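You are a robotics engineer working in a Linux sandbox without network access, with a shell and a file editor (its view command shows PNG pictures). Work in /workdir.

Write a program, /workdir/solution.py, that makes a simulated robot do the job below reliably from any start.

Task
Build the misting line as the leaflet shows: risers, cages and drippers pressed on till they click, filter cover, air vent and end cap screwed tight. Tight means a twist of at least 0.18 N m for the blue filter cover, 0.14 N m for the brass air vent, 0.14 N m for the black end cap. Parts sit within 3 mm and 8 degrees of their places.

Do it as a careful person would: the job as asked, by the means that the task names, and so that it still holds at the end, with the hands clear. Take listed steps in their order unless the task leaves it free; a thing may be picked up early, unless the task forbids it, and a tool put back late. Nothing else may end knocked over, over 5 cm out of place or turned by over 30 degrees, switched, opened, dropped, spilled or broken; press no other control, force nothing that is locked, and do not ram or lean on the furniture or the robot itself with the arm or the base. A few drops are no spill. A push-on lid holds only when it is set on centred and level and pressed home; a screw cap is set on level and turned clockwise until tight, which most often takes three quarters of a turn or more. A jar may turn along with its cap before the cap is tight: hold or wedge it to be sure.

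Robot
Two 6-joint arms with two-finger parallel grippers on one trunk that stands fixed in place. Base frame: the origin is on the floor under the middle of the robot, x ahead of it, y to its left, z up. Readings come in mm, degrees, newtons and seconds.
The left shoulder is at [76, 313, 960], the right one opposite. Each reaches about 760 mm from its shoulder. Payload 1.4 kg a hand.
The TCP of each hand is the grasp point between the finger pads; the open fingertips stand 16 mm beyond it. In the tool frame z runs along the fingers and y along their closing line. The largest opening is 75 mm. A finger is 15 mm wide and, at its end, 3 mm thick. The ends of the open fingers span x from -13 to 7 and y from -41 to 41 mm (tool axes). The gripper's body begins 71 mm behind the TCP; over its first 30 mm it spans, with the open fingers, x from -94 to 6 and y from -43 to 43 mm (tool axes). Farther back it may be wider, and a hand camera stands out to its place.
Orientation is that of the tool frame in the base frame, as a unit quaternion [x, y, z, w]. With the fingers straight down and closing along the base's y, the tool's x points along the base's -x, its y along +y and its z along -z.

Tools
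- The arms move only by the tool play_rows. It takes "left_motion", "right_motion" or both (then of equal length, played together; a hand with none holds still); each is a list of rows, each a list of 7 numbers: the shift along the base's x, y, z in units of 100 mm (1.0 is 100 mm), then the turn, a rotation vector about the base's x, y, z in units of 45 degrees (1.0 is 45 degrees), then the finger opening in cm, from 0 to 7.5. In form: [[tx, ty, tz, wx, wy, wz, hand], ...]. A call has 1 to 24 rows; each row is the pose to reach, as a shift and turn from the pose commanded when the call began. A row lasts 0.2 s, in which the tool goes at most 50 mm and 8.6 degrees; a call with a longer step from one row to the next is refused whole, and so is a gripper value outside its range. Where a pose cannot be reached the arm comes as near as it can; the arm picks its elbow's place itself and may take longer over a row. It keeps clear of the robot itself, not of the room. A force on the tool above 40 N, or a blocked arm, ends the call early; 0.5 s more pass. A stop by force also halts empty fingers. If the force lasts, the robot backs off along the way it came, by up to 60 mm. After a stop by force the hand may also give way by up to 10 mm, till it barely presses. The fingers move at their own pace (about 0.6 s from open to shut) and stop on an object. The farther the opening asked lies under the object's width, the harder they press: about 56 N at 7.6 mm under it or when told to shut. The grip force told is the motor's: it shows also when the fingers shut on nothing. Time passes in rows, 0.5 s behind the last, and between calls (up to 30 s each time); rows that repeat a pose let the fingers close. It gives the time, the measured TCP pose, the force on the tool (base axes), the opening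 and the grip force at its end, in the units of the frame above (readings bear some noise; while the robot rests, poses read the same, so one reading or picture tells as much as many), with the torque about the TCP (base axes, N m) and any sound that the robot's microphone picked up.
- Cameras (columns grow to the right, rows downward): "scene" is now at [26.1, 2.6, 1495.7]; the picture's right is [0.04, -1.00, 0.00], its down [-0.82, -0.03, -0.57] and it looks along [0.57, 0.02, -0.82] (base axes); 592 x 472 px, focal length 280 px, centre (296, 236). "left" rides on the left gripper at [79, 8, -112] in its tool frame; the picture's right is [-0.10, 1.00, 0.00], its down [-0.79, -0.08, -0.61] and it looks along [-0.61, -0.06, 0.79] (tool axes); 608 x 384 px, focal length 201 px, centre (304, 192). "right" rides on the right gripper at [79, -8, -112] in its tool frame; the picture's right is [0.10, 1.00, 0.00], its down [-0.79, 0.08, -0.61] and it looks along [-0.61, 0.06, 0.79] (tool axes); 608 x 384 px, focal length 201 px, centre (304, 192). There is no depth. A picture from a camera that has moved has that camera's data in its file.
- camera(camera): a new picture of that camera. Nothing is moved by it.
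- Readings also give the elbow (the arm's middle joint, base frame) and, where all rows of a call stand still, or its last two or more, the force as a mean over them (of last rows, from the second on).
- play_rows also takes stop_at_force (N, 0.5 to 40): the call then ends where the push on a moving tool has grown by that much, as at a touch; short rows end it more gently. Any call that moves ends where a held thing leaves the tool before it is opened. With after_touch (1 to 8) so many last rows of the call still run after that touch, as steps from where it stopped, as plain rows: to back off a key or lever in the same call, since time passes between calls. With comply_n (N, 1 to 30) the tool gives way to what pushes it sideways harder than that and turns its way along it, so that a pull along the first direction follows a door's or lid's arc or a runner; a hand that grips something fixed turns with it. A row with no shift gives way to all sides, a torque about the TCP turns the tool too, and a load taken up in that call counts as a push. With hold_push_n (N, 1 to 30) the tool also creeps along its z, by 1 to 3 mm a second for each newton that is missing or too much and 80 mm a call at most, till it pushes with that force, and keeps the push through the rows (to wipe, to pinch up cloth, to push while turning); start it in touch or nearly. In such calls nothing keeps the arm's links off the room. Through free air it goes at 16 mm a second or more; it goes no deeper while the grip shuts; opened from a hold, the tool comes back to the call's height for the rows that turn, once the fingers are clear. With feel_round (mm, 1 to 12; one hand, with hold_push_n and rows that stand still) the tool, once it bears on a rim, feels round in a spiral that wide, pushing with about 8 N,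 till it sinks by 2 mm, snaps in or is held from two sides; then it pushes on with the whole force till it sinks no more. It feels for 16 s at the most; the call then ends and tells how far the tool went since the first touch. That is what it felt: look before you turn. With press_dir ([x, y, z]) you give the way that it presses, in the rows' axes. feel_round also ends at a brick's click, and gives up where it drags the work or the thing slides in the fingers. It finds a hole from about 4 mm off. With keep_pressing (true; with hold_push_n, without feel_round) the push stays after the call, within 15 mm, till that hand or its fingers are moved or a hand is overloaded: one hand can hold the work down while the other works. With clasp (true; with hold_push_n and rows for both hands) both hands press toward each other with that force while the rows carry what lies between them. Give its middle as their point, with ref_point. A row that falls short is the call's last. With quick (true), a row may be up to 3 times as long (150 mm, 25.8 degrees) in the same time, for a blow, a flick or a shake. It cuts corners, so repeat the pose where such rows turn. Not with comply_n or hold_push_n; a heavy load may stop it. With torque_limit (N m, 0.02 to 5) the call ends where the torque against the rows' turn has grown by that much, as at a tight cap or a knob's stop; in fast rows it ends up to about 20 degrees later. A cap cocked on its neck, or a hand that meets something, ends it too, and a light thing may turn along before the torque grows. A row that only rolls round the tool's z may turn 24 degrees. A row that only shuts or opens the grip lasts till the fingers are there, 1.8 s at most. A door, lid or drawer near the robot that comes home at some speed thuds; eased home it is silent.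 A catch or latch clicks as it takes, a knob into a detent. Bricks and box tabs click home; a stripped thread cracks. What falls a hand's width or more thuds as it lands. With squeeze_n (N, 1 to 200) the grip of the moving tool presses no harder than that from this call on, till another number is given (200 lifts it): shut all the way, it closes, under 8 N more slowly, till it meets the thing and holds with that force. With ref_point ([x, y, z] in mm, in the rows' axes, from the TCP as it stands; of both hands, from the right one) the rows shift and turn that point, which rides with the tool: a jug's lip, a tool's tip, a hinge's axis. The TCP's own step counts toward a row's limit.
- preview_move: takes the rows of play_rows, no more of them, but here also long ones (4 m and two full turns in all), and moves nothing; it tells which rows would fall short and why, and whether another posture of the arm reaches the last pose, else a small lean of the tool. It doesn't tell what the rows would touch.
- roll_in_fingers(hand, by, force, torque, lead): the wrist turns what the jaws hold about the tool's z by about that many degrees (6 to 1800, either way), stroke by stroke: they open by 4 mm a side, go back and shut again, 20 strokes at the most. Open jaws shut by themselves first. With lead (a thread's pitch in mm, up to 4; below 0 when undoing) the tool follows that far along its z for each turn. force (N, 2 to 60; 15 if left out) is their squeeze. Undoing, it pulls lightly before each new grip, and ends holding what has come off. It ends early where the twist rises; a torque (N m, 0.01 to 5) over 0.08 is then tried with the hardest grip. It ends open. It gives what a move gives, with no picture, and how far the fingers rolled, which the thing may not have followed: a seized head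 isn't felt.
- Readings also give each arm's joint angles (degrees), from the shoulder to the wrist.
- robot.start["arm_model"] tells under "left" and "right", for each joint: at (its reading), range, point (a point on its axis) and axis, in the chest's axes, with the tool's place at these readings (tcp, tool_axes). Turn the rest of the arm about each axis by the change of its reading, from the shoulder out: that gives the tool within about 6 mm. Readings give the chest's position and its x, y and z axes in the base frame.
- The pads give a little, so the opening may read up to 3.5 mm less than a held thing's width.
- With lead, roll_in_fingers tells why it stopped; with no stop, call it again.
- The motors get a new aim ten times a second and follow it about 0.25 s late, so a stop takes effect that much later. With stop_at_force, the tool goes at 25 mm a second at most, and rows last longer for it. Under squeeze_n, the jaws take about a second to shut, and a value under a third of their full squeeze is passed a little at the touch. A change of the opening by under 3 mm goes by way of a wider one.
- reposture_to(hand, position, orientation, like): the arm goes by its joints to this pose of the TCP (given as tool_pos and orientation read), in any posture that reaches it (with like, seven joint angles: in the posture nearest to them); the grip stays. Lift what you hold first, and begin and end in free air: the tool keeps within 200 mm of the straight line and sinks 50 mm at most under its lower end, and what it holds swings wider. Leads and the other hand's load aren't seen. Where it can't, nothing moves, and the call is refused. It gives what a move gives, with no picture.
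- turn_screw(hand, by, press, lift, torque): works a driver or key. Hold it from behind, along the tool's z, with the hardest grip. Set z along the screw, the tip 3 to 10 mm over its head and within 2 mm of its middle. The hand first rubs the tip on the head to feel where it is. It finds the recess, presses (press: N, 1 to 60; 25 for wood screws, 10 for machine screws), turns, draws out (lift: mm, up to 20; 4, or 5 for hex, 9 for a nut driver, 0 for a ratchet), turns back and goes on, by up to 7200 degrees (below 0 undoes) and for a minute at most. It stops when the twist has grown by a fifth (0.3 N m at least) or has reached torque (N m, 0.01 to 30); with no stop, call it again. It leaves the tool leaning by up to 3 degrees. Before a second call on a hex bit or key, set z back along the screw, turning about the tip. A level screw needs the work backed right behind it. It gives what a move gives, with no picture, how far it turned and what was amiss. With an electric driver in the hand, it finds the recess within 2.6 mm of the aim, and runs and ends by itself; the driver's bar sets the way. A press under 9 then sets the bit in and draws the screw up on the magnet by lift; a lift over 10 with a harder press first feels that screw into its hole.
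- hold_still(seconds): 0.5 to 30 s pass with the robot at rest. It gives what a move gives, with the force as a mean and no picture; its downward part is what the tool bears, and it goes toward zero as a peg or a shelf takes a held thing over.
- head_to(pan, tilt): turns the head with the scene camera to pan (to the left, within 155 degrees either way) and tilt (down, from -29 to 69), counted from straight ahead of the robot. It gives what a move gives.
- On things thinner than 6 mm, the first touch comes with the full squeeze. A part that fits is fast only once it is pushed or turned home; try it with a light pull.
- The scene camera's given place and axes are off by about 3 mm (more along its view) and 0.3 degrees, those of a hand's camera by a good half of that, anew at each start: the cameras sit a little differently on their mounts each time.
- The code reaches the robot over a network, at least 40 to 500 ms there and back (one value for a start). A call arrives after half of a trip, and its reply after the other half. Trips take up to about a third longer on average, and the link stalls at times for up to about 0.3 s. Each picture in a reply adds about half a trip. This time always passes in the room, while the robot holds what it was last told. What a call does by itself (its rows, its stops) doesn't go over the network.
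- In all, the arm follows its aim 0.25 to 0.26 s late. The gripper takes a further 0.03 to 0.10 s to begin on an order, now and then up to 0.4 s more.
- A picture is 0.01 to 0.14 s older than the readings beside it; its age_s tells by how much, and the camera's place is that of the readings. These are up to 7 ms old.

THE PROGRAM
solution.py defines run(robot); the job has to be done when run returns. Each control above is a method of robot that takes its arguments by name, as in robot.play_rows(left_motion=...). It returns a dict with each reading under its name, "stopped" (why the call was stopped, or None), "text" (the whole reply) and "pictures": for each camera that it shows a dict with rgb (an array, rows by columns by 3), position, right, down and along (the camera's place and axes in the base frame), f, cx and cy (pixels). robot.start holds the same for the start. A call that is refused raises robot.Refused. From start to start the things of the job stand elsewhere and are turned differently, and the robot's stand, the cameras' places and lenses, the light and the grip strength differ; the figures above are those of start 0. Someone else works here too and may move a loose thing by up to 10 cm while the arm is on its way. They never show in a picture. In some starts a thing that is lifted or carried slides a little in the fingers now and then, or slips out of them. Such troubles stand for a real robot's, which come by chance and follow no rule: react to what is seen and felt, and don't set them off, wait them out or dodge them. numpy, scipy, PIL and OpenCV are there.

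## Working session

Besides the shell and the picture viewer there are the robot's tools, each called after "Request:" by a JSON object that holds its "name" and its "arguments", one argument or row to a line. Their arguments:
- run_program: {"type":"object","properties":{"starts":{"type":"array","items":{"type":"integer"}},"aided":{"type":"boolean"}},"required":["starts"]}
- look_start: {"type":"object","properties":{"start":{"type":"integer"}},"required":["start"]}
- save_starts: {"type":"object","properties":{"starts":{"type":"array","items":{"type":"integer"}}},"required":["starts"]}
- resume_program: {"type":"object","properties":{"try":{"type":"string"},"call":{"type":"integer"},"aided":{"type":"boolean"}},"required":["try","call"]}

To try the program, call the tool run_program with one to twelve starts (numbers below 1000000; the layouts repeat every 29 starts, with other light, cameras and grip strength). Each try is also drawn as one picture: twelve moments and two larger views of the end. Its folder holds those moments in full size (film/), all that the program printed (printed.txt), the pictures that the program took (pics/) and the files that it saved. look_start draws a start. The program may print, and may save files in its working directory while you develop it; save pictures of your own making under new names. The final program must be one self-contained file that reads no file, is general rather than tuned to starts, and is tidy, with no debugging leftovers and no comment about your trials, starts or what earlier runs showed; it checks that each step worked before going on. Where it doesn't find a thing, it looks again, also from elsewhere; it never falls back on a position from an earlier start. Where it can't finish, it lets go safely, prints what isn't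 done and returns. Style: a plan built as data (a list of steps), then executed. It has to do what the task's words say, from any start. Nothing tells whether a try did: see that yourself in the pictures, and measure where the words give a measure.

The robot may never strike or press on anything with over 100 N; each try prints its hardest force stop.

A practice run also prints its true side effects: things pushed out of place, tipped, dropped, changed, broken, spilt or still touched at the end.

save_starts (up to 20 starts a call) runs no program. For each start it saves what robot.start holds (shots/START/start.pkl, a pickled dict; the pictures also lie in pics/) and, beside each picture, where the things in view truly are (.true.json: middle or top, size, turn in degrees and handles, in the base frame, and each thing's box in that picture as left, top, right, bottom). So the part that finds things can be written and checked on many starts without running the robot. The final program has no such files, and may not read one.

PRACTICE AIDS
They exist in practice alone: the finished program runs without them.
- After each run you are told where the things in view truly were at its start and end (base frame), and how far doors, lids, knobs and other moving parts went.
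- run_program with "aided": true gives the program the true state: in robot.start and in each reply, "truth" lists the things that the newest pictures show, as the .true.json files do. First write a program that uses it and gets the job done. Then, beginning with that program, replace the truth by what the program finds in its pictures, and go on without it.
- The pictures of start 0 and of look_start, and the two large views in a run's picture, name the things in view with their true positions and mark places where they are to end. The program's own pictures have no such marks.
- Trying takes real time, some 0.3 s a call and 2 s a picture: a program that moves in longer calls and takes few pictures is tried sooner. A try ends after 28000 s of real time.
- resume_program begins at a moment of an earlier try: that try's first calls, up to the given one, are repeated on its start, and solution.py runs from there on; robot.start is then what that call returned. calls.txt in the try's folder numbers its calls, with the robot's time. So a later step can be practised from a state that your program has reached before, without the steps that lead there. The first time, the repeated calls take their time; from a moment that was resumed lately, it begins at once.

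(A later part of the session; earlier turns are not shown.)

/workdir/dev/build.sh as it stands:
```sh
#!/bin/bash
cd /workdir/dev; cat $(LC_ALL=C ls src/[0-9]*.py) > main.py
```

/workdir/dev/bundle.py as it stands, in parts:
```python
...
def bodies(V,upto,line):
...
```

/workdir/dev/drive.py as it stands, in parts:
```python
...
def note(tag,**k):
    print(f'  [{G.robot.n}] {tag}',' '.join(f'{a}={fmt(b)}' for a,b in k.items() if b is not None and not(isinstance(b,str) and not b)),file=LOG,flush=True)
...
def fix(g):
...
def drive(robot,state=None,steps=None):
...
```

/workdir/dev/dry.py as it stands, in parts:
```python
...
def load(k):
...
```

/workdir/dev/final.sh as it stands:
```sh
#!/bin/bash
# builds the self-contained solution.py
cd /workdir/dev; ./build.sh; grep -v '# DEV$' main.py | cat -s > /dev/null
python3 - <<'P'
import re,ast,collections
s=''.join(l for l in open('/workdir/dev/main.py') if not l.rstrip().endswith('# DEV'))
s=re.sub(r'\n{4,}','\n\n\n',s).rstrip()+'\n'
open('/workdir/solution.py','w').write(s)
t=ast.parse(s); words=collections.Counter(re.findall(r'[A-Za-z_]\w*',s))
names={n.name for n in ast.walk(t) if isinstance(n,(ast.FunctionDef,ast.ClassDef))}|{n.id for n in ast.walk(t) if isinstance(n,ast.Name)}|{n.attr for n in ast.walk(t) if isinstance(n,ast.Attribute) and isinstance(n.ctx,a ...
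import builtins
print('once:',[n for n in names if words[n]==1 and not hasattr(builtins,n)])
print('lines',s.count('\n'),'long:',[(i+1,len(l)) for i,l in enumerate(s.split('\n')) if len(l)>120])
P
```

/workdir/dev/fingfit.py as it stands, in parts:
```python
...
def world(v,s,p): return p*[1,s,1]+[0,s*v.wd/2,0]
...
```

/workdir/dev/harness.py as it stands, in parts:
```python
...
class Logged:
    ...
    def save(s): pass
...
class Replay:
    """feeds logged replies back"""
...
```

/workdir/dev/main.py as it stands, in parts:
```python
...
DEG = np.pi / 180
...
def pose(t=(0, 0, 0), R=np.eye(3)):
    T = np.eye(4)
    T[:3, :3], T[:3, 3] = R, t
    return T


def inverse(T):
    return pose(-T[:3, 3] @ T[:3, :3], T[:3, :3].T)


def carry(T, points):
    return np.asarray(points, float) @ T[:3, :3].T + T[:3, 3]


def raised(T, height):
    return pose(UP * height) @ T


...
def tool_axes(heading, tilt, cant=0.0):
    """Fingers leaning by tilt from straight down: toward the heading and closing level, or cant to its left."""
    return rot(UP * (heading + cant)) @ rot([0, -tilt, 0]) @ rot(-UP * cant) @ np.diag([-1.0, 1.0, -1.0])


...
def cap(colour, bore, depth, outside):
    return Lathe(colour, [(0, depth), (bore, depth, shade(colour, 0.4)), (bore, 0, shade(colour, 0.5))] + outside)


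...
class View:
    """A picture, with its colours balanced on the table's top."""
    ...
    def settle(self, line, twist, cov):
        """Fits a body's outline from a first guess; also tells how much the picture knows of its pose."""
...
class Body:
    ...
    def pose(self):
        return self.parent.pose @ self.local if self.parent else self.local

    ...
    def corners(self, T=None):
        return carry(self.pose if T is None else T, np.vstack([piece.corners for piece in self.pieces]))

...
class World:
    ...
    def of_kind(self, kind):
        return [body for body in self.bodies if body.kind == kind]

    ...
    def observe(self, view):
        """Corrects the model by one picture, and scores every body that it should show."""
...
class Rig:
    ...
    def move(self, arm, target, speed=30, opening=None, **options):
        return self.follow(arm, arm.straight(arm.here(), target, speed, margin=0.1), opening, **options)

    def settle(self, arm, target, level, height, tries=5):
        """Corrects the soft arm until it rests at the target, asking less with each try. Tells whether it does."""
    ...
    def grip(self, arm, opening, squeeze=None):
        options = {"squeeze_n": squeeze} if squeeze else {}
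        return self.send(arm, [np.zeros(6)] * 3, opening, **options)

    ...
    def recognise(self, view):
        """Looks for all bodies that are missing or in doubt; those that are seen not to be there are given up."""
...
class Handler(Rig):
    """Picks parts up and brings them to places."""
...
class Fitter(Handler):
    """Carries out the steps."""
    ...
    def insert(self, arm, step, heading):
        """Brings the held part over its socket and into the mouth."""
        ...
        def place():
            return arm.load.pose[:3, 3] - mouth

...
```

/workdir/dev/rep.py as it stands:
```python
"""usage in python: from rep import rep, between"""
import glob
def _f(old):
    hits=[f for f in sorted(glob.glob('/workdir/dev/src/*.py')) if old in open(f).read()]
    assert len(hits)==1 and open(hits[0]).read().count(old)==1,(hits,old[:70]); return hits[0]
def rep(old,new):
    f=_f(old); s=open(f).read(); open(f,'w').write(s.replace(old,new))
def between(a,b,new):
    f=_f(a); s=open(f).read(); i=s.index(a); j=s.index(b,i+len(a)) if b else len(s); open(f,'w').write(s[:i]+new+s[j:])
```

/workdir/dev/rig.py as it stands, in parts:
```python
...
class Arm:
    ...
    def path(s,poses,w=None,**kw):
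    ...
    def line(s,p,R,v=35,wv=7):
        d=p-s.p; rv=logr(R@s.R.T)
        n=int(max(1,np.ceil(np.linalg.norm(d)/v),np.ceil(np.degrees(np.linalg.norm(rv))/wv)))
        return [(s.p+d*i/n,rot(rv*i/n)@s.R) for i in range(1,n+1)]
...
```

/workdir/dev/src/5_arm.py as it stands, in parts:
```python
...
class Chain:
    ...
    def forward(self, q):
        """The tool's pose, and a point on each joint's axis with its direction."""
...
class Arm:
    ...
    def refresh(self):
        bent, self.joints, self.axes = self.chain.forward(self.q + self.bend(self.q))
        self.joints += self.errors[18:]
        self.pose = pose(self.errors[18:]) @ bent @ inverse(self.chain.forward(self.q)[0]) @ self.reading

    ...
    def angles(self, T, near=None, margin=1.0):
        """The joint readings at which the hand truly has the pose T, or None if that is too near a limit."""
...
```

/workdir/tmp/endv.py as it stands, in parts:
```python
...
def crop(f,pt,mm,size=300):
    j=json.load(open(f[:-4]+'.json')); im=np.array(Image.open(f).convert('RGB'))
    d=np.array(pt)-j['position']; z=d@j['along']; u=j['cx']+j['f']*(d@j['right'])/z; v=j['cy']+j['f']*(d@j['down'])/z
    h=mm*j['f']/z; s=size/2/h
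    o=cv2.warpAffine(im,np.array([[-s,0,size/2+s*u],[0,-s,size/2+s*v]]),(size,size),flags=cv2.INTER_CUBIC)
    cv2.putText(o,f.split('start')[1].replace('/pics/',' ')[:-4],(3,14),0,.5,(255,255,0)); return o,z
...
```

```bash
cd /workdir; for r in 6013 5025 5029 3018 22; do echo "=== $r"; awk '/^## vent/{p=1} p' runs/051_start$r/log.txt | grep -v "turn turned\|tighten" | head -34 | cut -c1-200; done; echo; awk '/^## cover/{p=1} p' runs/051_start6007/log.txt | head -5 | cut -c1-200; head -1 runs/051_start6007/log.txt
```

```text
=== 6013
## vent state 321 t=750.0 real=592 cpu=27
  [321] way arm=left cost=2.02 angles=[55.0 -23.0 -3.0] sign=0.82
  [325] hover part=vent:0.70 moved=[-0.02 0.04 0]
  [330] around part=vent:0.58 off=[0.14 0.26 -2.2]
  [332] rest off=[0.58 -0.41 0.2] elbow=152.80
  [333] grip width=23.50
  [335] held part=vent:0.57 width=23.50 shift=[-0.24 -0.27 0.62 0.24 -0.98 -0.34]
  [338] held part=vent:0.87 width=23.50 shift=[0.01 0.1 -0.5 -0.06 -0.56 0.07]
  [340] held part=vent:0.76 width=23.50 shift=[0.04 0.05 -0.2 -0.03 -0.08 0.03]
  [344] in aim=[1.6 0.38 5.0] nod=[0.5 -0.37 -4.4] at=[0.5 -0.37 -4.4] want=[0 0] force=[-0.8 0.1 -0.4] elbow=93.90
  [347] push n=2 at=[0.09 0.09 0.6] force=[-4.0 0.4 4.7] part=vent:0.80
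  [349] stroke range=[-12.8 47.2] tilt=53.39
  [490] left part=vent:0.68 at=[-0.12 0.07 0.34] lean=[0.11 -0.26]
## end state 492 t=1153.2 real=839 cpu=37
=== 5025
## vent state 377 t=811.4 real=672 cpu=27
  [377] way arm=left cost=2.01 angles=[40.0 -31.8 3.2] sign=0.64
  [381] hover part=vent:0.80 moved=[0.01 0.08 -0.04]
  [386] around part=vent:0.72 off=[-0.17 0.18 -0.73]
  [386] rest off=[-0.17 0.18 -0.73] elbow=139.10
  [387] grip width=23.80
  [389] held part=vent:0.77 width=23.80 shift=[-1.2 0.07 0.13 -0.29 -0.55 0.24]
  [392] held part=vent:0.85 width=23.80 shift=[-0.11 -0.06 -0.17 0.27 -0.32 -0.22]
  [394] held part=vent:0.81 width=23.80 shift=[0.02 -0.02 -0.15 0.04 0.15 -0.03]
  [398] in aim=[0.87 -0.17 2.4] nod=[-0.67 -0.15 -4.6] at=[-0.67 -0.15 -4.6] want=[0 0] force=[0.3 -0.9 -0.7] elbow=76.30
  [401] push n=2 at=[-0.01 -0.6 0.83] force=[-3.6 0.3 1.8] part=vent:0.73
  [403] stroke range=[-12.0 48.0] tilt=39.23
  [550] left part=vent:0.84 at=[-0.25 0.3 0.05] lean=[-0.01 -0.49]
## end state 552 t=1207.4 real=920 cpu=36
=== 5029
## vent state 323 t=642.5 real=549 cpu=25
  [323] way arm=right cost=1.85 angles=[55.0 58.4 38.9] sign=0.82
  [326] hover part=vent:0.78 moved=[0 -0.02 0.02]
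  [330] around part=vent:0.75 off=[1.8 1.3 1.4]
  [331] rest off=[0.73 0.31 0.82] elbow=100.20
  [332] grip width=23.50
  [334] held part=vent:0.82 width=23.50 shift=[-0.56 0 -0.23 -0.01 -0.45 0.01]
  [337] held part=vent:0.80 width=23.50 shift=[0.01 -0.03 -0.05 0.01 -0.15 -0.02]
  [340] held part=vent:0.71 width=23.50 shift=[0.06 0.01 -0.1 -0.02 0.09 0.03]
  [346] rim aim=[0.75 0.25 3.9] nod=[2.3 1.0 1.2] at=[3.8 0.74 1.0] want=[0 0] force=[1.6 2.7 1.9] elbow=65.00
  [354] in aim=[0.7 -0.03 3.4] nod=[0.82 0.62 0.73] at=[0.45 0.26 -5.3] want=[-1.0 -0.46] force=[0.6 0.1 1.0] elbow=65.60
  [357] push n=2 at=[0.28 -0.29 0.51] force=[-0.7 -1.2 3.2] part=vent:0.00
  [359] stroke range=[3.7 73.7] tilt=54.83
  [482] left part=vent:0.80 at=[-0.17 0.32 0.01] lean=[-1.0 0.45]
## end state 487 t=1002.5 real=795 cpu=35
=== 3018
## vent state 350 t=821.8 real=663 cpu=27
  [350] way arm=left cost=2.49 angles=[40.0 -24.2 10.4] sign=0.64
  [354] hover part=vent:0.83 moved=[-0.04 0.08 -0.02]
  [359] around part=vent:0.69 off=[0.99 -0.68 -0.52]
  [361] rest off=[-0.69 0 -0.61] elbow=143.60
  [362] grip width=23.30
  [364] held part=vent:0.78 width=23.30 shift=[-0.35 -0.05 -0.25 -0.01 0.07 0.01]
  [366] trouble step=vent what=the left arm was stopped: stopped in row 2 (left hand): the held thing left the tool; the commanded pose is now the measured one heard=thud
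  [367] SLIP part=vent:0.78 width=0.00 at=[392.0 152.8 855.3] heard=thud
  [377] examine spot=[382.6 160.9 752.0] views=3 found=True fit=[0.44 0.82 1.7] foot=[384.4 161.2 739.5] axis=[-0 -0.01 1.0]
  [383] verify scores=[0.81 0.83 0.83] foot=[383.6 161.4 740.8] axis=[0.01 -0 1.0]
  [383] way arm=left cost=2.92 angles=[40.0 66.8 10.4] sign=0.64
  [385] hover part=vent:0.84 moved=[0.37 -0.04 -0.02]
  [391] around part=vent:0.71 off=[0.38 -0.29 -1.2]
  [393] rest off=[0.43 0.26 0.45] elbow=106.30
  [394] grip width=23.30
  [396] held part=vent:0.82 width=23.30 shift=[0.08 -0.01 -0.28 0.14 0.2 -0.12]
  [399] held part=vent:0.76 width=23.30 shift=[-0.09 0.02 0.07 -0.13 -0.55 0.11]
  [404] held part=vent:0.89 width=23.30 shift=[-0.1 0.02 0.04 -0.06 -0.31 0.05]
  [406] in aim=[0.28 0.03 1.8] nod=[-0.55 -0.08 -5.3] at=[-0.55 -0.08 -5.3] want=[0 0] force=[-2.2 -0.5 1.0] elbow=70.20
  [409] push n=2 at=[-0.09 -0.38 0.71] force=[-0.6 0 5.4] part=vent:0.75
  [411] stroke range=[-9.4 40.6] tilt=39.26
  [550] left part=vent:0.80 at=[-0.19 0.01 0.53] lean=[0.25 0.12]
## end state 552 t=1309.2 real=968 cpu=50
=== 22
## vent state 421 t=1000.6 real=778 cpu=29
  [421] way arm=left cost=2.45 angles=[40.0 -18.3 10.7] sign=0.64
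  [425] hover part=vent:0.77 moved=[-0.02 -0.01 0]
  [431] around part=vent:0.70 off=[-0.6 -0.34 -1.0]
  [435] rest off=[-0.44 0.11 0.21] elbow=139.50
  [436] grip width=23.20
  [438] held part=vent:0.73 width=23.20 shift=[-0.33 -0.14 -0.26 0.27 -0.44 -0.23]
  [441] held part=vent:0.84 width=23.20 shift=[-0.04 0.04 -0.11 -0.05 -0.25 0.04]
  [446] held part=vent:0.63 width=23.20 shift=[0.03 0.02 -0.1 -0.03 0.08 0.02]
  [451] in aim=[0.34 -0.53 0.42] nod=[-0.55 0.73 -2.4] at=[-0.22 0.97 -5.5] want=[0 0] force=[1.9 -1.8 1.9] elbow=69.10
  [454] push n=2 at=[-0.06 -0.29 0.52] force=[-0.4 0 3.8] part=vent:0.78
  [456] stroke range=[-9.1 35.9] tilt=39.45
  [613] left part=vent:0.82 at=[-0.08 0.04 0.31] lean=[-0.17 0.91]
## end state 615 t=1483.2 real=1062 cpu=38

## cover state 78 t=119.4 real=92 cpu=13
  [78] way arm=left cost=1.06 angles=[45.0 7.1 -7.3] sign=0.71
  [80] hover part=cover:0.91 moved=[-0.02 0.04 -0.03]
  [86] around part=cover:0.84 off=[0.14 -1.2 0.23]
  [87] rest off=[0.56 -0.33 0.63] elbow=66.80
  [17] survey missing=[]
```

```bash
cd /workdir; cat > dev/inject3.py <<'P'
"""dev: the vent is made to hang by its nipple at the first lift; variant 1 hides that until it is over its socket"""
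from drive import *
def go(robot):
    variant=int(robot.start['left_tool_pos'][1])%2
    done=[]; _pick=Handler.pick; _inspect=Handler.inspect
    def inspect(self,arm):
        part=arm.load
        if part.kind=='vent' and not done:
            done.append(1); T=arm.pose
            self.move(arm,raised(T,-24),8); self.grip(arm,34); self.move(arm,raised(T,-7.5),8); self.settle(arm,raised(T,-7.5),1,1); self.grip(arm,0,200); self.move(arm,T,8)
            note('injected',variant=variant,width=arm.width)
            if variant: return
        return _inspect(self,arm)
    Handler.inspect=inspect
    _screw=Fitter.screw
    def screw(self,arm,step,cap): cap.local=raised(cap.local,0); note('would screw'); raise SystemExit
    Fitter.screw=screw
    try: drive(robot,steps=['vent'])
    except SystemExit: pass
P
cat > solution.py <<'P'
import sys; sys.path.insert(0,'/workdir/dev')
from inject3 import go
def run(robot): go(robot)
P
```

```text
(no output)
```

Request:
{"name": "run_program", "arguments": {
  "starts": [6013,5025,5029,3018]
}}

```text
start 6013: the program ran to its end; ended at 315 s after 152 calls; force stops 0; side effects: none; picture: runs/052_start6013/film.png
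truly, at the start (base frame, mm): orange nozzle middle [511.0, -116.0, 768.0], turned -92.0 degrees; white spinner middle [463.0, 10.0, 745.0], turned -51.0 degrees; orange nozzle middle [509.0, -159.0, 768.0], turned -92.0 degrees; white spinner middle [473.0, 80.0, 745.0], turned -72.0 degrees; orange nozzle middle [508.0, -202.0, 768.0], turned -92.0 degrees; white spinner middle [419.0, -59.0, 745.0], turned -119.0 degrees; filter screen middle [545.0, 328.0, 775.0], turned -64.0 degrees; rubber seal middle [435.0, 250.0, 758.0], turned -95.0 degrees; green riser middle [537.0, 95.0, 790.0], turned -96.0 degrees; grey cage middle [415.0, -184.0, 761.0], turned -84.0 degrees; yellow riser middle [546.0, 184.0, 790.0], turned -96.0 degrees; grey cage middle [570.0, -309.0, 761.0], turned -60.0 degrees; blue riser middle [541.0, 140.0, 790.0], turned -96.0 degrees; grey cage middle [744.0, -267.0, 761.0], turned -56.0 degrees; red dripper middle [532.0, 50.0, 764.0], turned -96.0 degrees; red dripper middle [528.0, 5.0, 764.0], turned -96.0 degrees
truly, at the end (base frame, mm): orange nozzle middle [511.0, -116.0, 768.0], turned -92.0 degrees; white spinner middle [463.0, 10.0, 745.0], turned -51.0 degrees; orange nozzle middle [509.0, -159.0, 768.0], turned -92.0 degrees; white spinner middle [494.0, 41.0, 745.0], turned -62.0 degrees; orange nozzle middle [508.0, -202.0, 768.0], turned -92.0 degrees; white spinner middle [419.0, -59.0, 745.0], turned -119.0 degrees; filter screen middle [545.0, 328.0, 775.0], turned -64.0 degrees; rubber seal middle [435.0, 250.0, 758.0], turned -95.0 degrees; green riser middle [537.0, 95.0, 790.0], turned -96.0 degrees; grey cage middle [415.0, -184.0, 761.0], turned -84.0 degrees; yellow riser middle [546.0, 184.0, 790.0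], turned -96.0 degrees; grey cage middle [570.0, -309.0, 761.0], turned -60.0 degrees; blue riser middle [541.0, 140.0, 790.0], turned -96.0 degrees; grey cage middle [744.0, -267.0, 761.0], turned -56.0 degrees; red dripper middle [533.0, 50.0, 764.0], turned -96.0 degrees; red dripper middle [528.0, 5.0, 764.0], turned -96.0 degrees
vent: the vent has slipped
vent: the vent has slipped

start 5025: the program ran to its end; ended at 146 s after 79 calls; force stops 0; side effects: none; picture: runs/052_start5025/film.png
truly, at the start (base frame, mm): orange nozzle middle [488.0, -52.0, 768.0], turned -92.0 degrees; white spinner middle [430.0, 136.0, 745.0], turned -75.0 degrees; orange nozzle middle [487.0, -95.0, 768.0], turned -92.0 degrees; white spinner middle [390.0, 21.0, 745.0], turned -81.0 degrees; orange nozzle middle [485.0, -138.0, 768.0], turned -92.0 degrees; white spinner middle [423.0, 174.0, 745.0], turned -106.0 degrees; filter screen middle [488.0, 338.0, 775.0], turned -119.0 degrees; rubber seal middle [398.0, 240.0, 758.0], turned -87.0 degrees; green riser middle [499.0, 118.0, 790.0], turned -100.0 degrees; grey cage middle [505.0, -202.0, 761.0], turned -71.0 degrees; yellow riser middle [514.0, 207.0, 790.0], turned -100.0 degrees; grey cage middle [588.0, -202.0, 761.0], turned -80.0 degrees; blue riser middle [507.0, 163.0, 790.0], turned -100.0 degrees; grey cage middle [677.0, -253.0, 761.0], turned -105.0 degrees; red dripper middle [491.0, 74.0, 764.0], turned -100.0 degrees; red dripper middle [484.0, 30.0, 764.0], turned -100.0 degrees
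truly, at the end (base frame, mm): orange nozzle middle [488.0, -52.0, 768.0], turned -92.0 degrees; white spinner middle [430.0, 136.0, 745.0], turned -75.0 degrees; orange nozzle middle [487.0, -95.0, 768.0], turned -92.0 degrees; white spinner middle [390.0, 21.0, 745.0], turned -81.0 degrees; orange nozzle middle [485.0, -138.0, 768.0], turned -92.0 degrees; white spinner middle [423.0, 174.0, 745.0], turned -106.0 degrees; filter screen middle [488.0, 338.0, 775.0], turned -119.0 degrees; rubber seal middle [398.0, 240.0, 758.0], turned -87.0 degrees; green riser middle [499.0, 118.0, 790.0], turned -100.0 degrees; grey cage middle [505.0, -202.0, 761.0], turned -71.0 degrees; yellow riser middle [514.0, 207.0, 790.0], turned -100.0 degrees; grey cage middle [588.0, -202.0, 761.0], turned -80.0 degrees; blue riser middle [507.0, 163.0, 790.0], turned -100.0 degrees; grey cage middle [677.0, -253.0, 761.0], turned -105.0 degrees; red dripper middle [491.0, 74.0, 764.0], turned -100.0 degrees; red dripper middle [484.0, 30.0, 764.0], turned -100.0 degrees
vent: the vent isn't where it was
vent: the vent has slipped

start 5029: the program ran to its end; ended at 163 s after 92 calls; force stops 0; side effects: none; picture: runs/052_start5029/film.png
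truly, at the start (base frame, mm): orange nozzle middle [440.0, -168.0, 768.0], turned -60.0 degrees; white spinner middle [344.0, 41.0, 745.0], turned -62.0 degrees; orange nozzle middle [461.0, -205.0, 768.0], turned -60.0 degrees; white spinner middle [359.0, 4.0, 745.0], turned -65.0 degrees; orange nozzle middle [483.0, -242.0, 768.0], turned -60.0 degrees; white spinner middle [422.0, -70.0, 745.0], turned -110.0 degrees; filter screen middle [437.0, 282.0, 775.0], turned -84.0 degrees; rubber seal middle [395.0, 113.0, 758.0], turned -109.0 degrees; green riser middle [491.0, 39.0, 790.0], turned -81.0 degrees; grey cage middle [350.0, -223.0, 761.0], turned -62.0 degrees; yellow riser middle [477.0, 128.0, 790.0], turned -81.0 degrees; grey cage middle [451.0, -344.0, 761.0], turned -97.0 degrees; blue riser middle [484.0, 83.0, 790.0], turned -81.0 degrees; grey cage middle [560.0, -329.0, 761.0], turned -89.0 degrees; red dripper middle [498.0, -6.0, 764.0], turned -81.0 degrees; red dripper middle [505.0, -50.0, 764.0], turned -81.0 degrees
truly, at the end (base frame, mm): orange nozzle middle [440.0, -168.0, 768.0], turned -60.0 degrees; orange nozzle middle [461.0, -205.0, 768.0], turned -60.0 degrees; white spinner middle [359.0, 4.0, 745.0], turned -65.0 degrees; orange nozzle middle [483.0, -242.0, 768.0], turned -60.0 degrees; white spinner middle [422.0, -70.0, 745.0], turned -110.0 degrees; filter screen middle [437.0, 282.0, 775.0], turned -84.0 degrees; rubber seal middle [395.0, 113.0, 758.0], turned -109.0 degrees; green riser middle [491.0, 39.0, 790.0], turned -81.0 degrees; grey cage middle [350.0, -223.0, 761.0], turned -62.0 degrees; yellow riser middle [477.0, 128.0, 790.0], turned -81.0 degrees; grey cage middle [451.0, -344.0, 761.0],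 turned -97.0 degrees; blue riser middle [484.0, 83.0, 790.0], turned -81.0 degrees; grey cage middle [560.0, -329.0, 761.0], turned -89.0 degrees; red dripper middle [498.0, -6.0, 764.0], turned -81.0 degrees; red dripper middle [505.0, -50.0, 764.0], turned -81.0 degrees; blue filter cover middle [608.0, 294.0, 779.0], turned -66.0 degrees
vent: the vent has slipped

start 3018: the program ran to its end; ended at 273 s after 135 calls; force stops 0; side effects: none; picture: runs/052_start3018/film.png
truly, at the start (base frame, mm): orange nozzle middle [503.0, -115.0, 768.0], turned -66.0 degrees; white spinner middle [416.0, 104.0, 745.0], turned -100.0 degrees; orange nozzle middle [520.0, -154.0, 768.0], turned -66.0 degrees; white spinner middle [417.0, 42.0, 745.0], turned -86.0 degrees; orange nozzle middle [537.0, -193.0, 768.0], turned -66.0 degrees; white spinner middle [482.0, -48.0, 745.0], turned -115.0 degrees; filter screen middle [551.0, 381.0, 775.0], turned -98.0 degrees; rubber seal middle [458.0, 277.0, 758.0], turned -130.0 degrees; green riser middle [507.0, 98.0, 790.0], turned -78.0 degrees; grey cage middle [400.0, -185.0, 761.0], turned -94.0 degrees; yellow riser middle [488.0, 186.0, 790.0], turned -78.0 degrees; grey cage middle [573.0, -298.0, 761.0], turned -58.0 degrees; blue riser middle [497.0, 142.0, 790.0], turned -78.0 degrees; grey cage middle [780.0, -278.0, 761.0], turned -100.0 degrees; red dripper middle [517.0, 54.0, 764.0], turned -78.0 degrees; red dripper middle [526.0, 10.0, 764.0], turned -78.0 degrees
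truly, at the end (base frame, mm): orange nozzle middle [503.0, -115.0, 768.0], turned -66.0 degrees; white spinner middle [416.0, 104.0, 745.0], turned -100.0 degrees; orange nozzle middle [520.0, -154.0, 768.0], turned -66.0 degrees; white spinner middle [417.0, 42.0, 745.0], turned -86.0 degrees; orange nozzle middle [537.0, -193.0, 768.0], turned -66.0 degrees; white spinner middle [482.0, -48.0, 745.0], turned -115.0 degrees; filter screen middle [551.0, 381.0, 775.0], turned -98.0 degrees; rubber seal middle [458.0, 277.0, 758.0], turned -130.0 degrees; green riser middle [507.0, 98.0, 790.0], turned -78.0 degrees; grey cage middle [400.0, -185.0, 761.0], turned -94.0 degrees; yellow riser middle [488.0, 186.0, 790.0], turned -78.0 degrees; grey cage middle [573.0, -298.0, 761.0], turned -58.0 degrees; blue riser middle [497.0, 142.0, 790.0], turned -78.0 degrees; grey cage middle [780.0, -278.0, 761.0], turned -100.0 degrees; red dripper middle [517.0, 54.0, 764.0], turned -78.0 degrees; red dripper middle [526.0, 10.0, 764.0], turned -78.0 degrees
vent: the vent has slipped
vent: the vent has slipped
```

```bash
cd /workdir; for r in 6013 5025 5029 3018; do echo "=== $r"; awk '/grip width/{p=1} p' runs/052_start$r/log.txt | grep -v "hover\|around\|rest off" | head -24 | cut -c1-180; done
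```

```text
=== 6013
  [28] grip width=23.50
  [34] injected variant=0 width=0.00
  [34] trouble step=vent what=the vent has slipped
  [35] SLIP part=vent:0.67 width=0.00 at=[410.8 151.0 758.5]
  [46] examine spot=[488.7 62.0 752.0] views=3 found=True fit=[0.5 1.1 1.9] foot=[476.5 43.9 752.6] axis=[0.78 0.63 -0.04]
  [52] verify scores=[0.54 0.48 0.62] foot=[475.9 43.7 754.1] axis=[0.76 0.64 -0.06]
  [52] way arm=right cost=1.84 angles=[135.0 28.0 0] place=[430.0 38.1 753.4 0 1.0 0] sign=0.71
  [63] grip width=23.90
  [65] held part=vent:0.45 width=23.90 shift=[1.0 -0.16 0.03 -0.32 -0.9 -0.32]
  [68] held part=vent:0.62 width=23.90 shift=[0.41 -0.06 -0.46 -0.01 0.05 -0.01]
  [84] examine spot=[423.6 61.5 752.0] views=3 found=True fit=[0.51 1.0 1.7] foot=[426.4 38.6 753.7] axis=[0.04 1.0 -0.07]
  [90] verify scores=[0.78 0.62 0.46] foot=[424.8 38.8 754.4] axis=[0.05 1.0 -0.07]
  [90] way arm=left cost=2.58 angles=[58.0 70.0 -14.9] sign=0.85
  [101] grip width=23.40
  [102] trouble step=vent what=the vent has slipped
  [103] SLIP part=vent:0.62 width=0.00 at=[424.8 37.7 777.0]
  [115] examine spot=[418.4 61.1 752.0] views=3 found=True fit=[0.51 1.0 1.7] foot=[419.7 38.7 754.2] axis=[0.06 0.99 -0.09]
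  [121] verify scores=[0.69 0.64 0.52] foot=[418.6 38.9 754.0] axis=[0.06 0.99 -0.08]
  [121] way arm=left cost=2.69 angles=[58.0 70.0 -14.9] sign=0.85
  [131] grip width=23.60
  [133] held part=vent:0.71 width=23.60 shift=[-0.55 -0.31 -0.28 0.28 -0.58 -0.45]
  [137] held part=vent:0.74 width=23.60 shift=[-0.18 -0.04 0.3 0.04 -1.3 -0.08]
  [141] held part=vent:0.61 width=23.60 shift=[0.06 0.01 -0.14 -0.01 0.04 0.01]
  [147] in aim=[-0.29 -0.32 1.5] nod=[0.32 -0.17 -0.21] at=[-0.43 -0.65 -5.2] want=[0 0] force=[-0.7 0.2 1.7] elbow=98.70
=== 5025
  [29] grip width=23.60
  [35] injected variant=0 width=0.00
  [35] trouble step=vent what=the vent has slipped
  [36] SLIP part=vent:0.62 width=0.00 at=[422.9 68.7 759.7]
  [47] examine spot=[437.2 65.4 752.0] views=3 found=True fit=[0.4 0.82 1.6] foot=[440.8 59.1 739.0] axis=[0 -0 1.0]
  [53] verify scores=[0.86 0.78 0.84] foot=[440.2 59.3 740.3] axis=[0.02 -0.01 1.0]
  [53] way arm=left cost=1.09 angles=[40.0 -32.3 -8.8] sign=0.64
  [63] grip width=23.30
  [65] held part=vent:0.61 width=23.30 shift=[0.38 -0.36 1.4 0.52 -1.4 -0.43]
  [68] held part=vent:0.82 width=23.30 shift=[0.25 0.2 -0.56 -0.28 0.58 0.23]
  [71] held part=vent:0.83 width=23.30 shift=[0.13 0.01 -0.43 0 0.01 -0]
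  [74] in aim=[1.6 -0.03 4.0] nod=[-0.22 -1.6 -3.5] at=[-0.22 -1.6 -3.5] want=[0 0] force=[-2.8 0.4 -0.3] elbow=76.50
  [77] push n=2 at=[0.04 -0.06 0.53] force=[-0.8 1.2 2.2] part=vent:0.84
  [79] would screw 
=== 5029
  [28] grip width=23.60
  [37] injected variant=1 width=8.20
  [39] trouble step=vent what=the vent has slipped
  [40] SLIP part=vent:0.71 width=8.20 at=[571.7 113.9 825.4]
  [43] put back part=vent:0.79
  [46] held part=vent:0.67 width=8.20 shift=[-0 0.02 0.14 -0 0.17 0]
  [61] examine spot=[427.0 5.3 752.0] views=3 found=True fit=[0.41 0.83 1.7] foot=[428.1 0.58 739.3] axis=[0.02 -0.01 1.0]
  [67] verify scores=[0.85 0.85 0.82] foot=[427.7 0.77 740.1] axis=[0.02 -0.01 1.0]
  [67] way arm=left cost=0.95 angles=[35.0 -39.1 -20.2] sign=0.57
  [77] grip width=23.60
  [79] held part=vent:0.71 width=23.60 shift=[-0.37 -0.07 -0.18 0.03 0.34 -0.02]
  [82] held part=vent:0.84 width=23.60 shift=[0.03 -0.02 -0.34 0.14 -0.17 -0.1]
  [85] held part=vent:0.82 width=23.60 shift=[0.02 -0.01 -0.08 0.01 0.12 -0.01]
  [87] in aim=[0.44 -0.05 3.0] nod=[-0.95 -0.16 -4.8] at=[-0.95 -0.16 -4.8] want=[0 0] force=[0.9 -1.1 -0.5] elbow=79.80
  [90] push n=2 at=[-0.05 -0.46 0.95] force=[-0.2 -0.1 2.2] part=vent:0.75
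  [92] would screw 
=== 3018
  [29] grip width=23.30
  [35] injected variant=0 width=8.40
  [35] trouble step=vent what=the vent has slipped
  [36] SLIP part=vent:0.69 width=8.40 at=[392.3 150.7 760.1]
  [39] put back part=vent:0.69
  [42] held part=vent:0.83 width=8.40 shift=[-0.07 0 0.48 0.02 0.37 -0.02]
  [58] examine spot=[426.8 -11.4 752.0] views=3 found=True fit=[0.43 0.82 1.5] foot=[429.3 -13.4 739.8] axis=[0.01 0 1.0]
  [64] verify scores=[0.85 0.8 0.84] foot=[428.9 -13.6 740.7] axis=[0.01 0.01 1.0]
  [64] way arm=left cost=1.12 angles=[40.0 -40.4 -20.6] sign=0.64
  [75] grip width=23.30
  [76] trouble step=vent what=the vent has slipped
  [77] SLIP part=vent:0.72 width=8.30 at=[428.5 -12.8 761.7]
  [80] put back part=vent:0.74
  [83] held part=vent:0.84 width=8.30 shift=[0.13 0.06 -0.28 -0.02 0.21 0.02]
  [99] examine spot=[426.6 -12.5 752.0] views=3 found=True fit=[0.43 0.82 1.5] foot=[427.7 -12.1 739.4] axis=[0.01 0 1.0]
  [105] verify scores=[0.84 0.78 0.87] foot=[427.3 -12.4 740.7] axis=[0.01 0.01 1.0]
  [105] way arm=left cost=1.12 angles=[40.0 -40.4 -20.6] sign=0.64
  [118] grip width=23.30
  [120] held part=vent:0.77 width=23.30 shift=[-0.15 0.15 -0.16 -0.3 -0.03 0.25]
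  [123] held part=vent:0.68 width=23.30 shift=[0.04 -0.01 -0.31 0.01 -0.25 -0.01]
  [126] held part=vent:0.69 width=23.30 shift=[-0.01 -0.01 -0.16 0.05 -0.32 -0.04]
  [130] in aim=[0.69 -0.04 4.4] nod=[-0.07 0.34 -2.5] at=[-0.82 0.1 -5.3] want=[0 0] force=[0.8 0.1 2.4] elbow=75.10
  [133] push n=2 at=[0.01 -0.47 0.71] force=[-2.3 0.8 2.4] part=vent:0.74
  [135] would screw 
```

```bash
cd /workdir; ls runs/050_start6007/pics | grep png | head -62 | tr '\n' ' '; cat tmp/full.py
```

```text
000_left.png 000_right.png 000_scene.png 005_scene.png 008_left.png 010_left.png 013_left.png 017_right.png 019_right.png 022_right.png 026_left.png 034_left.png 041_left.png 045_left.png 049_left.png 059_left.png 064_left.png 068_left.png 075_left.png 081_left.png 085_left.png 087_left.png 097_left.png 1001_left.png 1005_left.png 1009_right.png 1017_right.png 101_left.png 1022_right.png 1025_right.png 1033_right.png 1038_right.png 1042_right.png 1047_left.png 104_left.png 1052_left.png 1056_left.png 1059_left.png 1064_left.png 1071_left.png 1074_right.png 107_left.png 1080_right.png 1086_right.png 1089_right.png 1093_right.png 1101_right.png 1103_right.png 1109_right.png 1115_right.png 1118_right.png 1125_right.png 112_scene.png 1135_right.png 1138_right.png 114_right.png 116_right.png 120_scene.png 122_right.png 124_right.png 128_scene.png 130_right.png """full.py RUN n n : full overlays"""
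import sys; sys.path.insert(0,'/workdir/dev')
from ov import *
run=sys.argv[1]; R=Replay(run); ims=[]
print(looks(run)[:16])
for n in map(int,sys.argv[2:]):
    g,arm,v=seen(run,n,R); g.recognise(v)
    h,w=v.rgb.shape[:2]
    im=draw(g.world,v,1.3,[0,0,w,h]); im=np.array(im)
    im=cv2.copyMakeBorder(im,0,620-im.shape[0],0,795-im.shape[1],cv2.BORDER_CONSTANT)
    cv2.putText(im,str(n),(3,14),0,.5,(255,255,0)); ims.append(im)
while len(ims)%2: ims.append(0*ims[0])
Image.fromarray(np.vstack([np.hstack(ims[i:i+2]) for i in range(0,len(ims),2)])).save('/workdir/tmp/a.png')
```

```bash
cd /workdir; python3 - <<'P'
from PIL import Image, ImageDraw
import glob,os
d='runs/050_start6007/pics/'
fs=sorted((int(os.path.basename(f).split('_')[0]),f) for f in glob.glob(d+'*.png'))
print([os.path.basename(f)[:-4] for n,f in fs if 100<n<200])
pick=[f for n,f in fs if n in (5,104,107,112,114,116)]+[f for n,f in fs if 130<n<200][-100:][:0]
later=[f for n,f in fs if 150<n<200]
pick+=later[::3][:3]
W=Image.new('RGB',(608*3,400*3))
for i,f in enumerate(pick[:9]):
    im=Image.open(f).convert('RGB')
    im=im.crop((140,130,444,330)).resize((608,400),Image.LANCZOS) if 'scene' in f else im.rotate(180)
    ImageDraw.Draw(im).text((4,4),os.path.basename(f),fill=(255,0,0)); W.paste(im,(608*(i%3),400*(i//3)))
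W.save('tmp/a.png')
P
```

```text
['101_left', '104_left', '107_left', '112_scene', '114_right', '116_right', '120_scene', '122_right', '124_right', '128_scene', '130_right', '132_right', '136_left', '138_left', '140_left', '143_left', '146_left', '150_right', '152_right', '155_right', '157_right', '159_right', '163_left', '165_left', '167_left', '169_left', '172_left', '174_left', '176_left', '178_left', '185_left', '191_left', '195_left']
```

View /workdir/tmp/a.png

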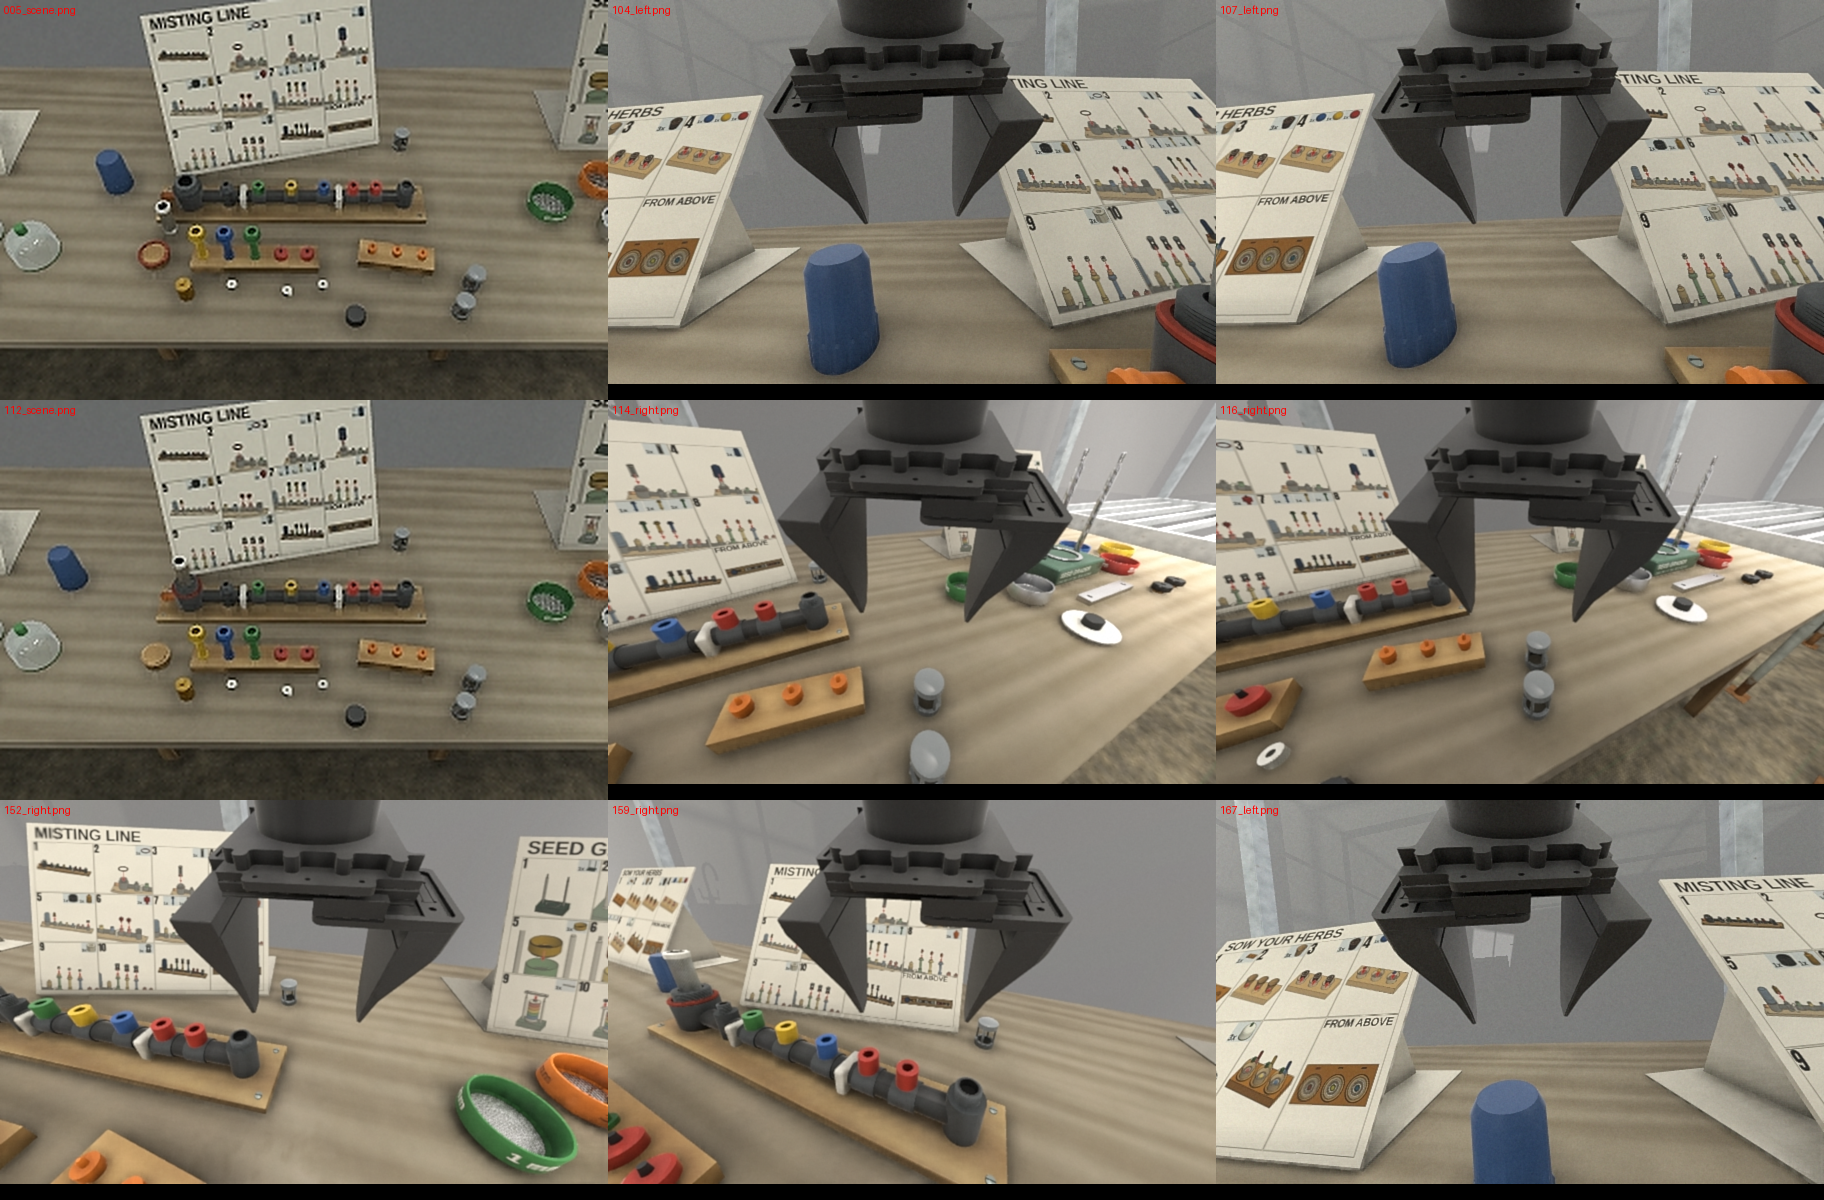

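```bash
cd /workdir/dev; python3 - <<'P'
import sys; sys.path.insert(0,'/workdir/dev')
from rep import rep
rep("np.mgrid[300:930:3, -540:540:3]","np.mgrid[300:930:3, -570:570:3]")
rep('''            allowed = (np.abs(place[..., 0] - 200) < 400) & (place[..., 1] < 220)
''','''            allowed = (np.abs(place[..., 0] - 200) < 400 + 1000 * body.leeway) & (place[..., 1] < 220)
            allowed |= np.linalg.norm(grid - body.lost_at[:2], axis=2) < 120        # someone may have moved it
''')
rep('''        before, body.parent, body.local = (body.parent, body.local), None, None
''','''        if body.known:
            body.lost_at = body.corners().mean(0)
        before, body.parent, body.local = (body.parent, body.local), None, None
''')
rep("np.arange(-470, 471, 4)","np.arange(-550, 551, 4)")
P
./build.sh; cat > ../tmp/t6007.py <<'P'
import sys,json; sys.path.insert(0,'/workdir/dev')
from ov import *
# the model of an earlier try at this start, shown the head's picture with the moved cover
g=fix(pickle.load(open('/workdir/runs/051_start6007/state/78.pkl','rb'))); w=g.world
c=w.of_kind('cover')[0]; print('was',c.pose[:3,3])
p=json.load(open('/workdir/runs/050_start6007/pics/112_scene.json')); p['rgb']=np.array(Image.open('/workdir/runs/050_start6007/pics/112_scene.png').convert('RGB'))
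R=Replay('051_start6007')
for a in g.arms: 
    a.q=a.angles(pose((320,420*(1 if a.side=='left' else -1),1010),tool_axes(0,25*DEG))); a.reading=a.chain.forward(a.q)[0]; a.refresh()
v=View(p,g.head); w.observe(v); print(c.score,c.misses); g.recognise(v); print('now',c.known and c.pose[:3,3],c.best)
P
python3 ../tmp/t6007.py; python3 - <<'P'
import sys,glob,pickle; sys.path.insert(0,'/workdir/dev')
from ov import *
# where the parts stand at the starts, in the manifold's frame
import collections
R=collections.defaultdict(list)
for d in sorted(glob.glob('/workdir/runs/04[789]*')):
    try: g=fix(pickle.load(open(d+'/state/17.pkl','rb')))
    except Exception: continue
    for b in g.world.bodies[2:]:
        if b.known and not b.parent: R[b.kind].append(np.r_[carry(inverse(g.world.line.pose),b.pose[:3,3])[:2],b.pose[:2,3]])
for k,v in R.items(): print(k,np.round(np.min(v,0)),np.round(np.max(v,0)))
P
```

```text
was [688.03 377.72 739.54]
0.017499064930677852 1
now [699.24 471.14 739.98] 1.6725425102096423
riser block [ 130. -141.  480.   43.] [160. -84. 545. 103.]
nozzle block [ 334. -138.  459. -213.] [ 400.  -90.  532. -104.]
seal stand [ -57. -213.  392. -145.] [369.  37. 670. 291.]
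cover [-161.  -27.  557.  264.] [-31. 136. 760. 389.]
vent [ -21. -235.  360.   59.] [166. -75. 546. 249.]
screen [-153. -212.  378.  217.] [ 12.  19. 639. 388.]
cage [ 375. -225.  348. -341.] [ 557.  161.  785. -172.]
end cap [ 283. -240.  362. -156.] [ 386. -173.  448.  -48.]
spinner [  48. -247.  339.  -85.] [318. -71. 558. 179.]
```

```bash
cd /workdir/dev; ./final.sh; cp ../solution.py ../tmp/final_v7.py; diff ../tmp/final_v6.py ../tmp/final_v7.py
```

```text
once: []
lines 2050 long: []
550c550
< WORK_AREA = np.mgrid[300:930:3, -540:540:3].transpose(1, 2, 0).astype(np.float32)
---
> WORK_AREA = np.mgrid[300:930:3, -570:570:3].transpose(1, 2, 0).astype(np.float32)
770c770,771
<             allowed = (np.abs(place[..., 0] - 200) < 400) & (place[..., 1] < 220)
---
>             allowed = (np.abs(place[..., 0] - 200) < 400 + 1000 * body.leeway) & (place[..., 1] < 220)
>             allowed |= np.linalg.norm(grid - body.lost_at[:2], axis=2) < 120        # someone may have moved it
836a838,839
>         if body.known:
>             body.lost_at = body.corners().mean(0)
922c925
<     edges = np.arange(330, 830, 4), np.arange(-470, 471, 4)
---
>     edges = np.arange(330, 830, 4), np.arange(-550, 551, 4)
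977a981
> SHUT = 2.5      # fingers that are closer than this hold nothing
1053c1057
<         self.opening, self.lead, self.gripped = self.width, np.zeros(6), None
---
>         self.opening, self.lead, self.gripped, self.pinch = self.width, np.zeros(6), None, 0
1177a1182,1192
>         self.pinch = min(self.width, GRIPS[part.kind][1] - 1.4)
> 
>     def slipped(self):
>         """Whether the fingers have closed in since they took their load."""
>         return self.load is not None and self.width < max(self.pinch - 3, SHUT)
> 
>     def dangle(self):
>         """Takes it that the load has slid down, and hangs by its thin top."""
>         part = self.load
>         foot = carry(self.pose, PINCH) - UP * (height_of(part.kind) - 3)
>         self.hold(part, inverse(self.pose) @ pose(foot, rot(UP * heading_of(self.pose))), canted=True)
1671,1672c1686,1687
<         if arm.width < GRIPS[part.kind][1] / 2:
<             raise Trouble(f"the {part.kind} has slipped out")
---
>         if arm.slipped():
>             raise Trouble(f"the {part.kind} has slipped")
1966c1981
<         """After a trouble: notes what has been lost, lifts the hands clear and, if asked, empties them."""
---
>         """After a trouble: lifts the hands clear, and puts down what has slipped or, if asked, all that they hold."""
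1968,1971c1983,1991
<             if arm.load and arm.width < GRIPS[arm.load.kind][1] / 2:
<                 part, arm.load = arm.load, None
<                 part.lose(fallen=True)
<                 self.open_on(arm, part)
---
>             slipped = arm.slipped()
>             if slipped:
>                 self.call("hold_still", seconds=1)
>                 if arm.width > SHUT:
>                     arm.dangle()
>                 else:
>                     part, arm.load = arm.load, None
>                     part.lose(fallen=True)
>                     self.open_on(arm, part)
1979c1999
<             if arm.load and empty:
---
>             if arm.load and (empty or slipped):
```

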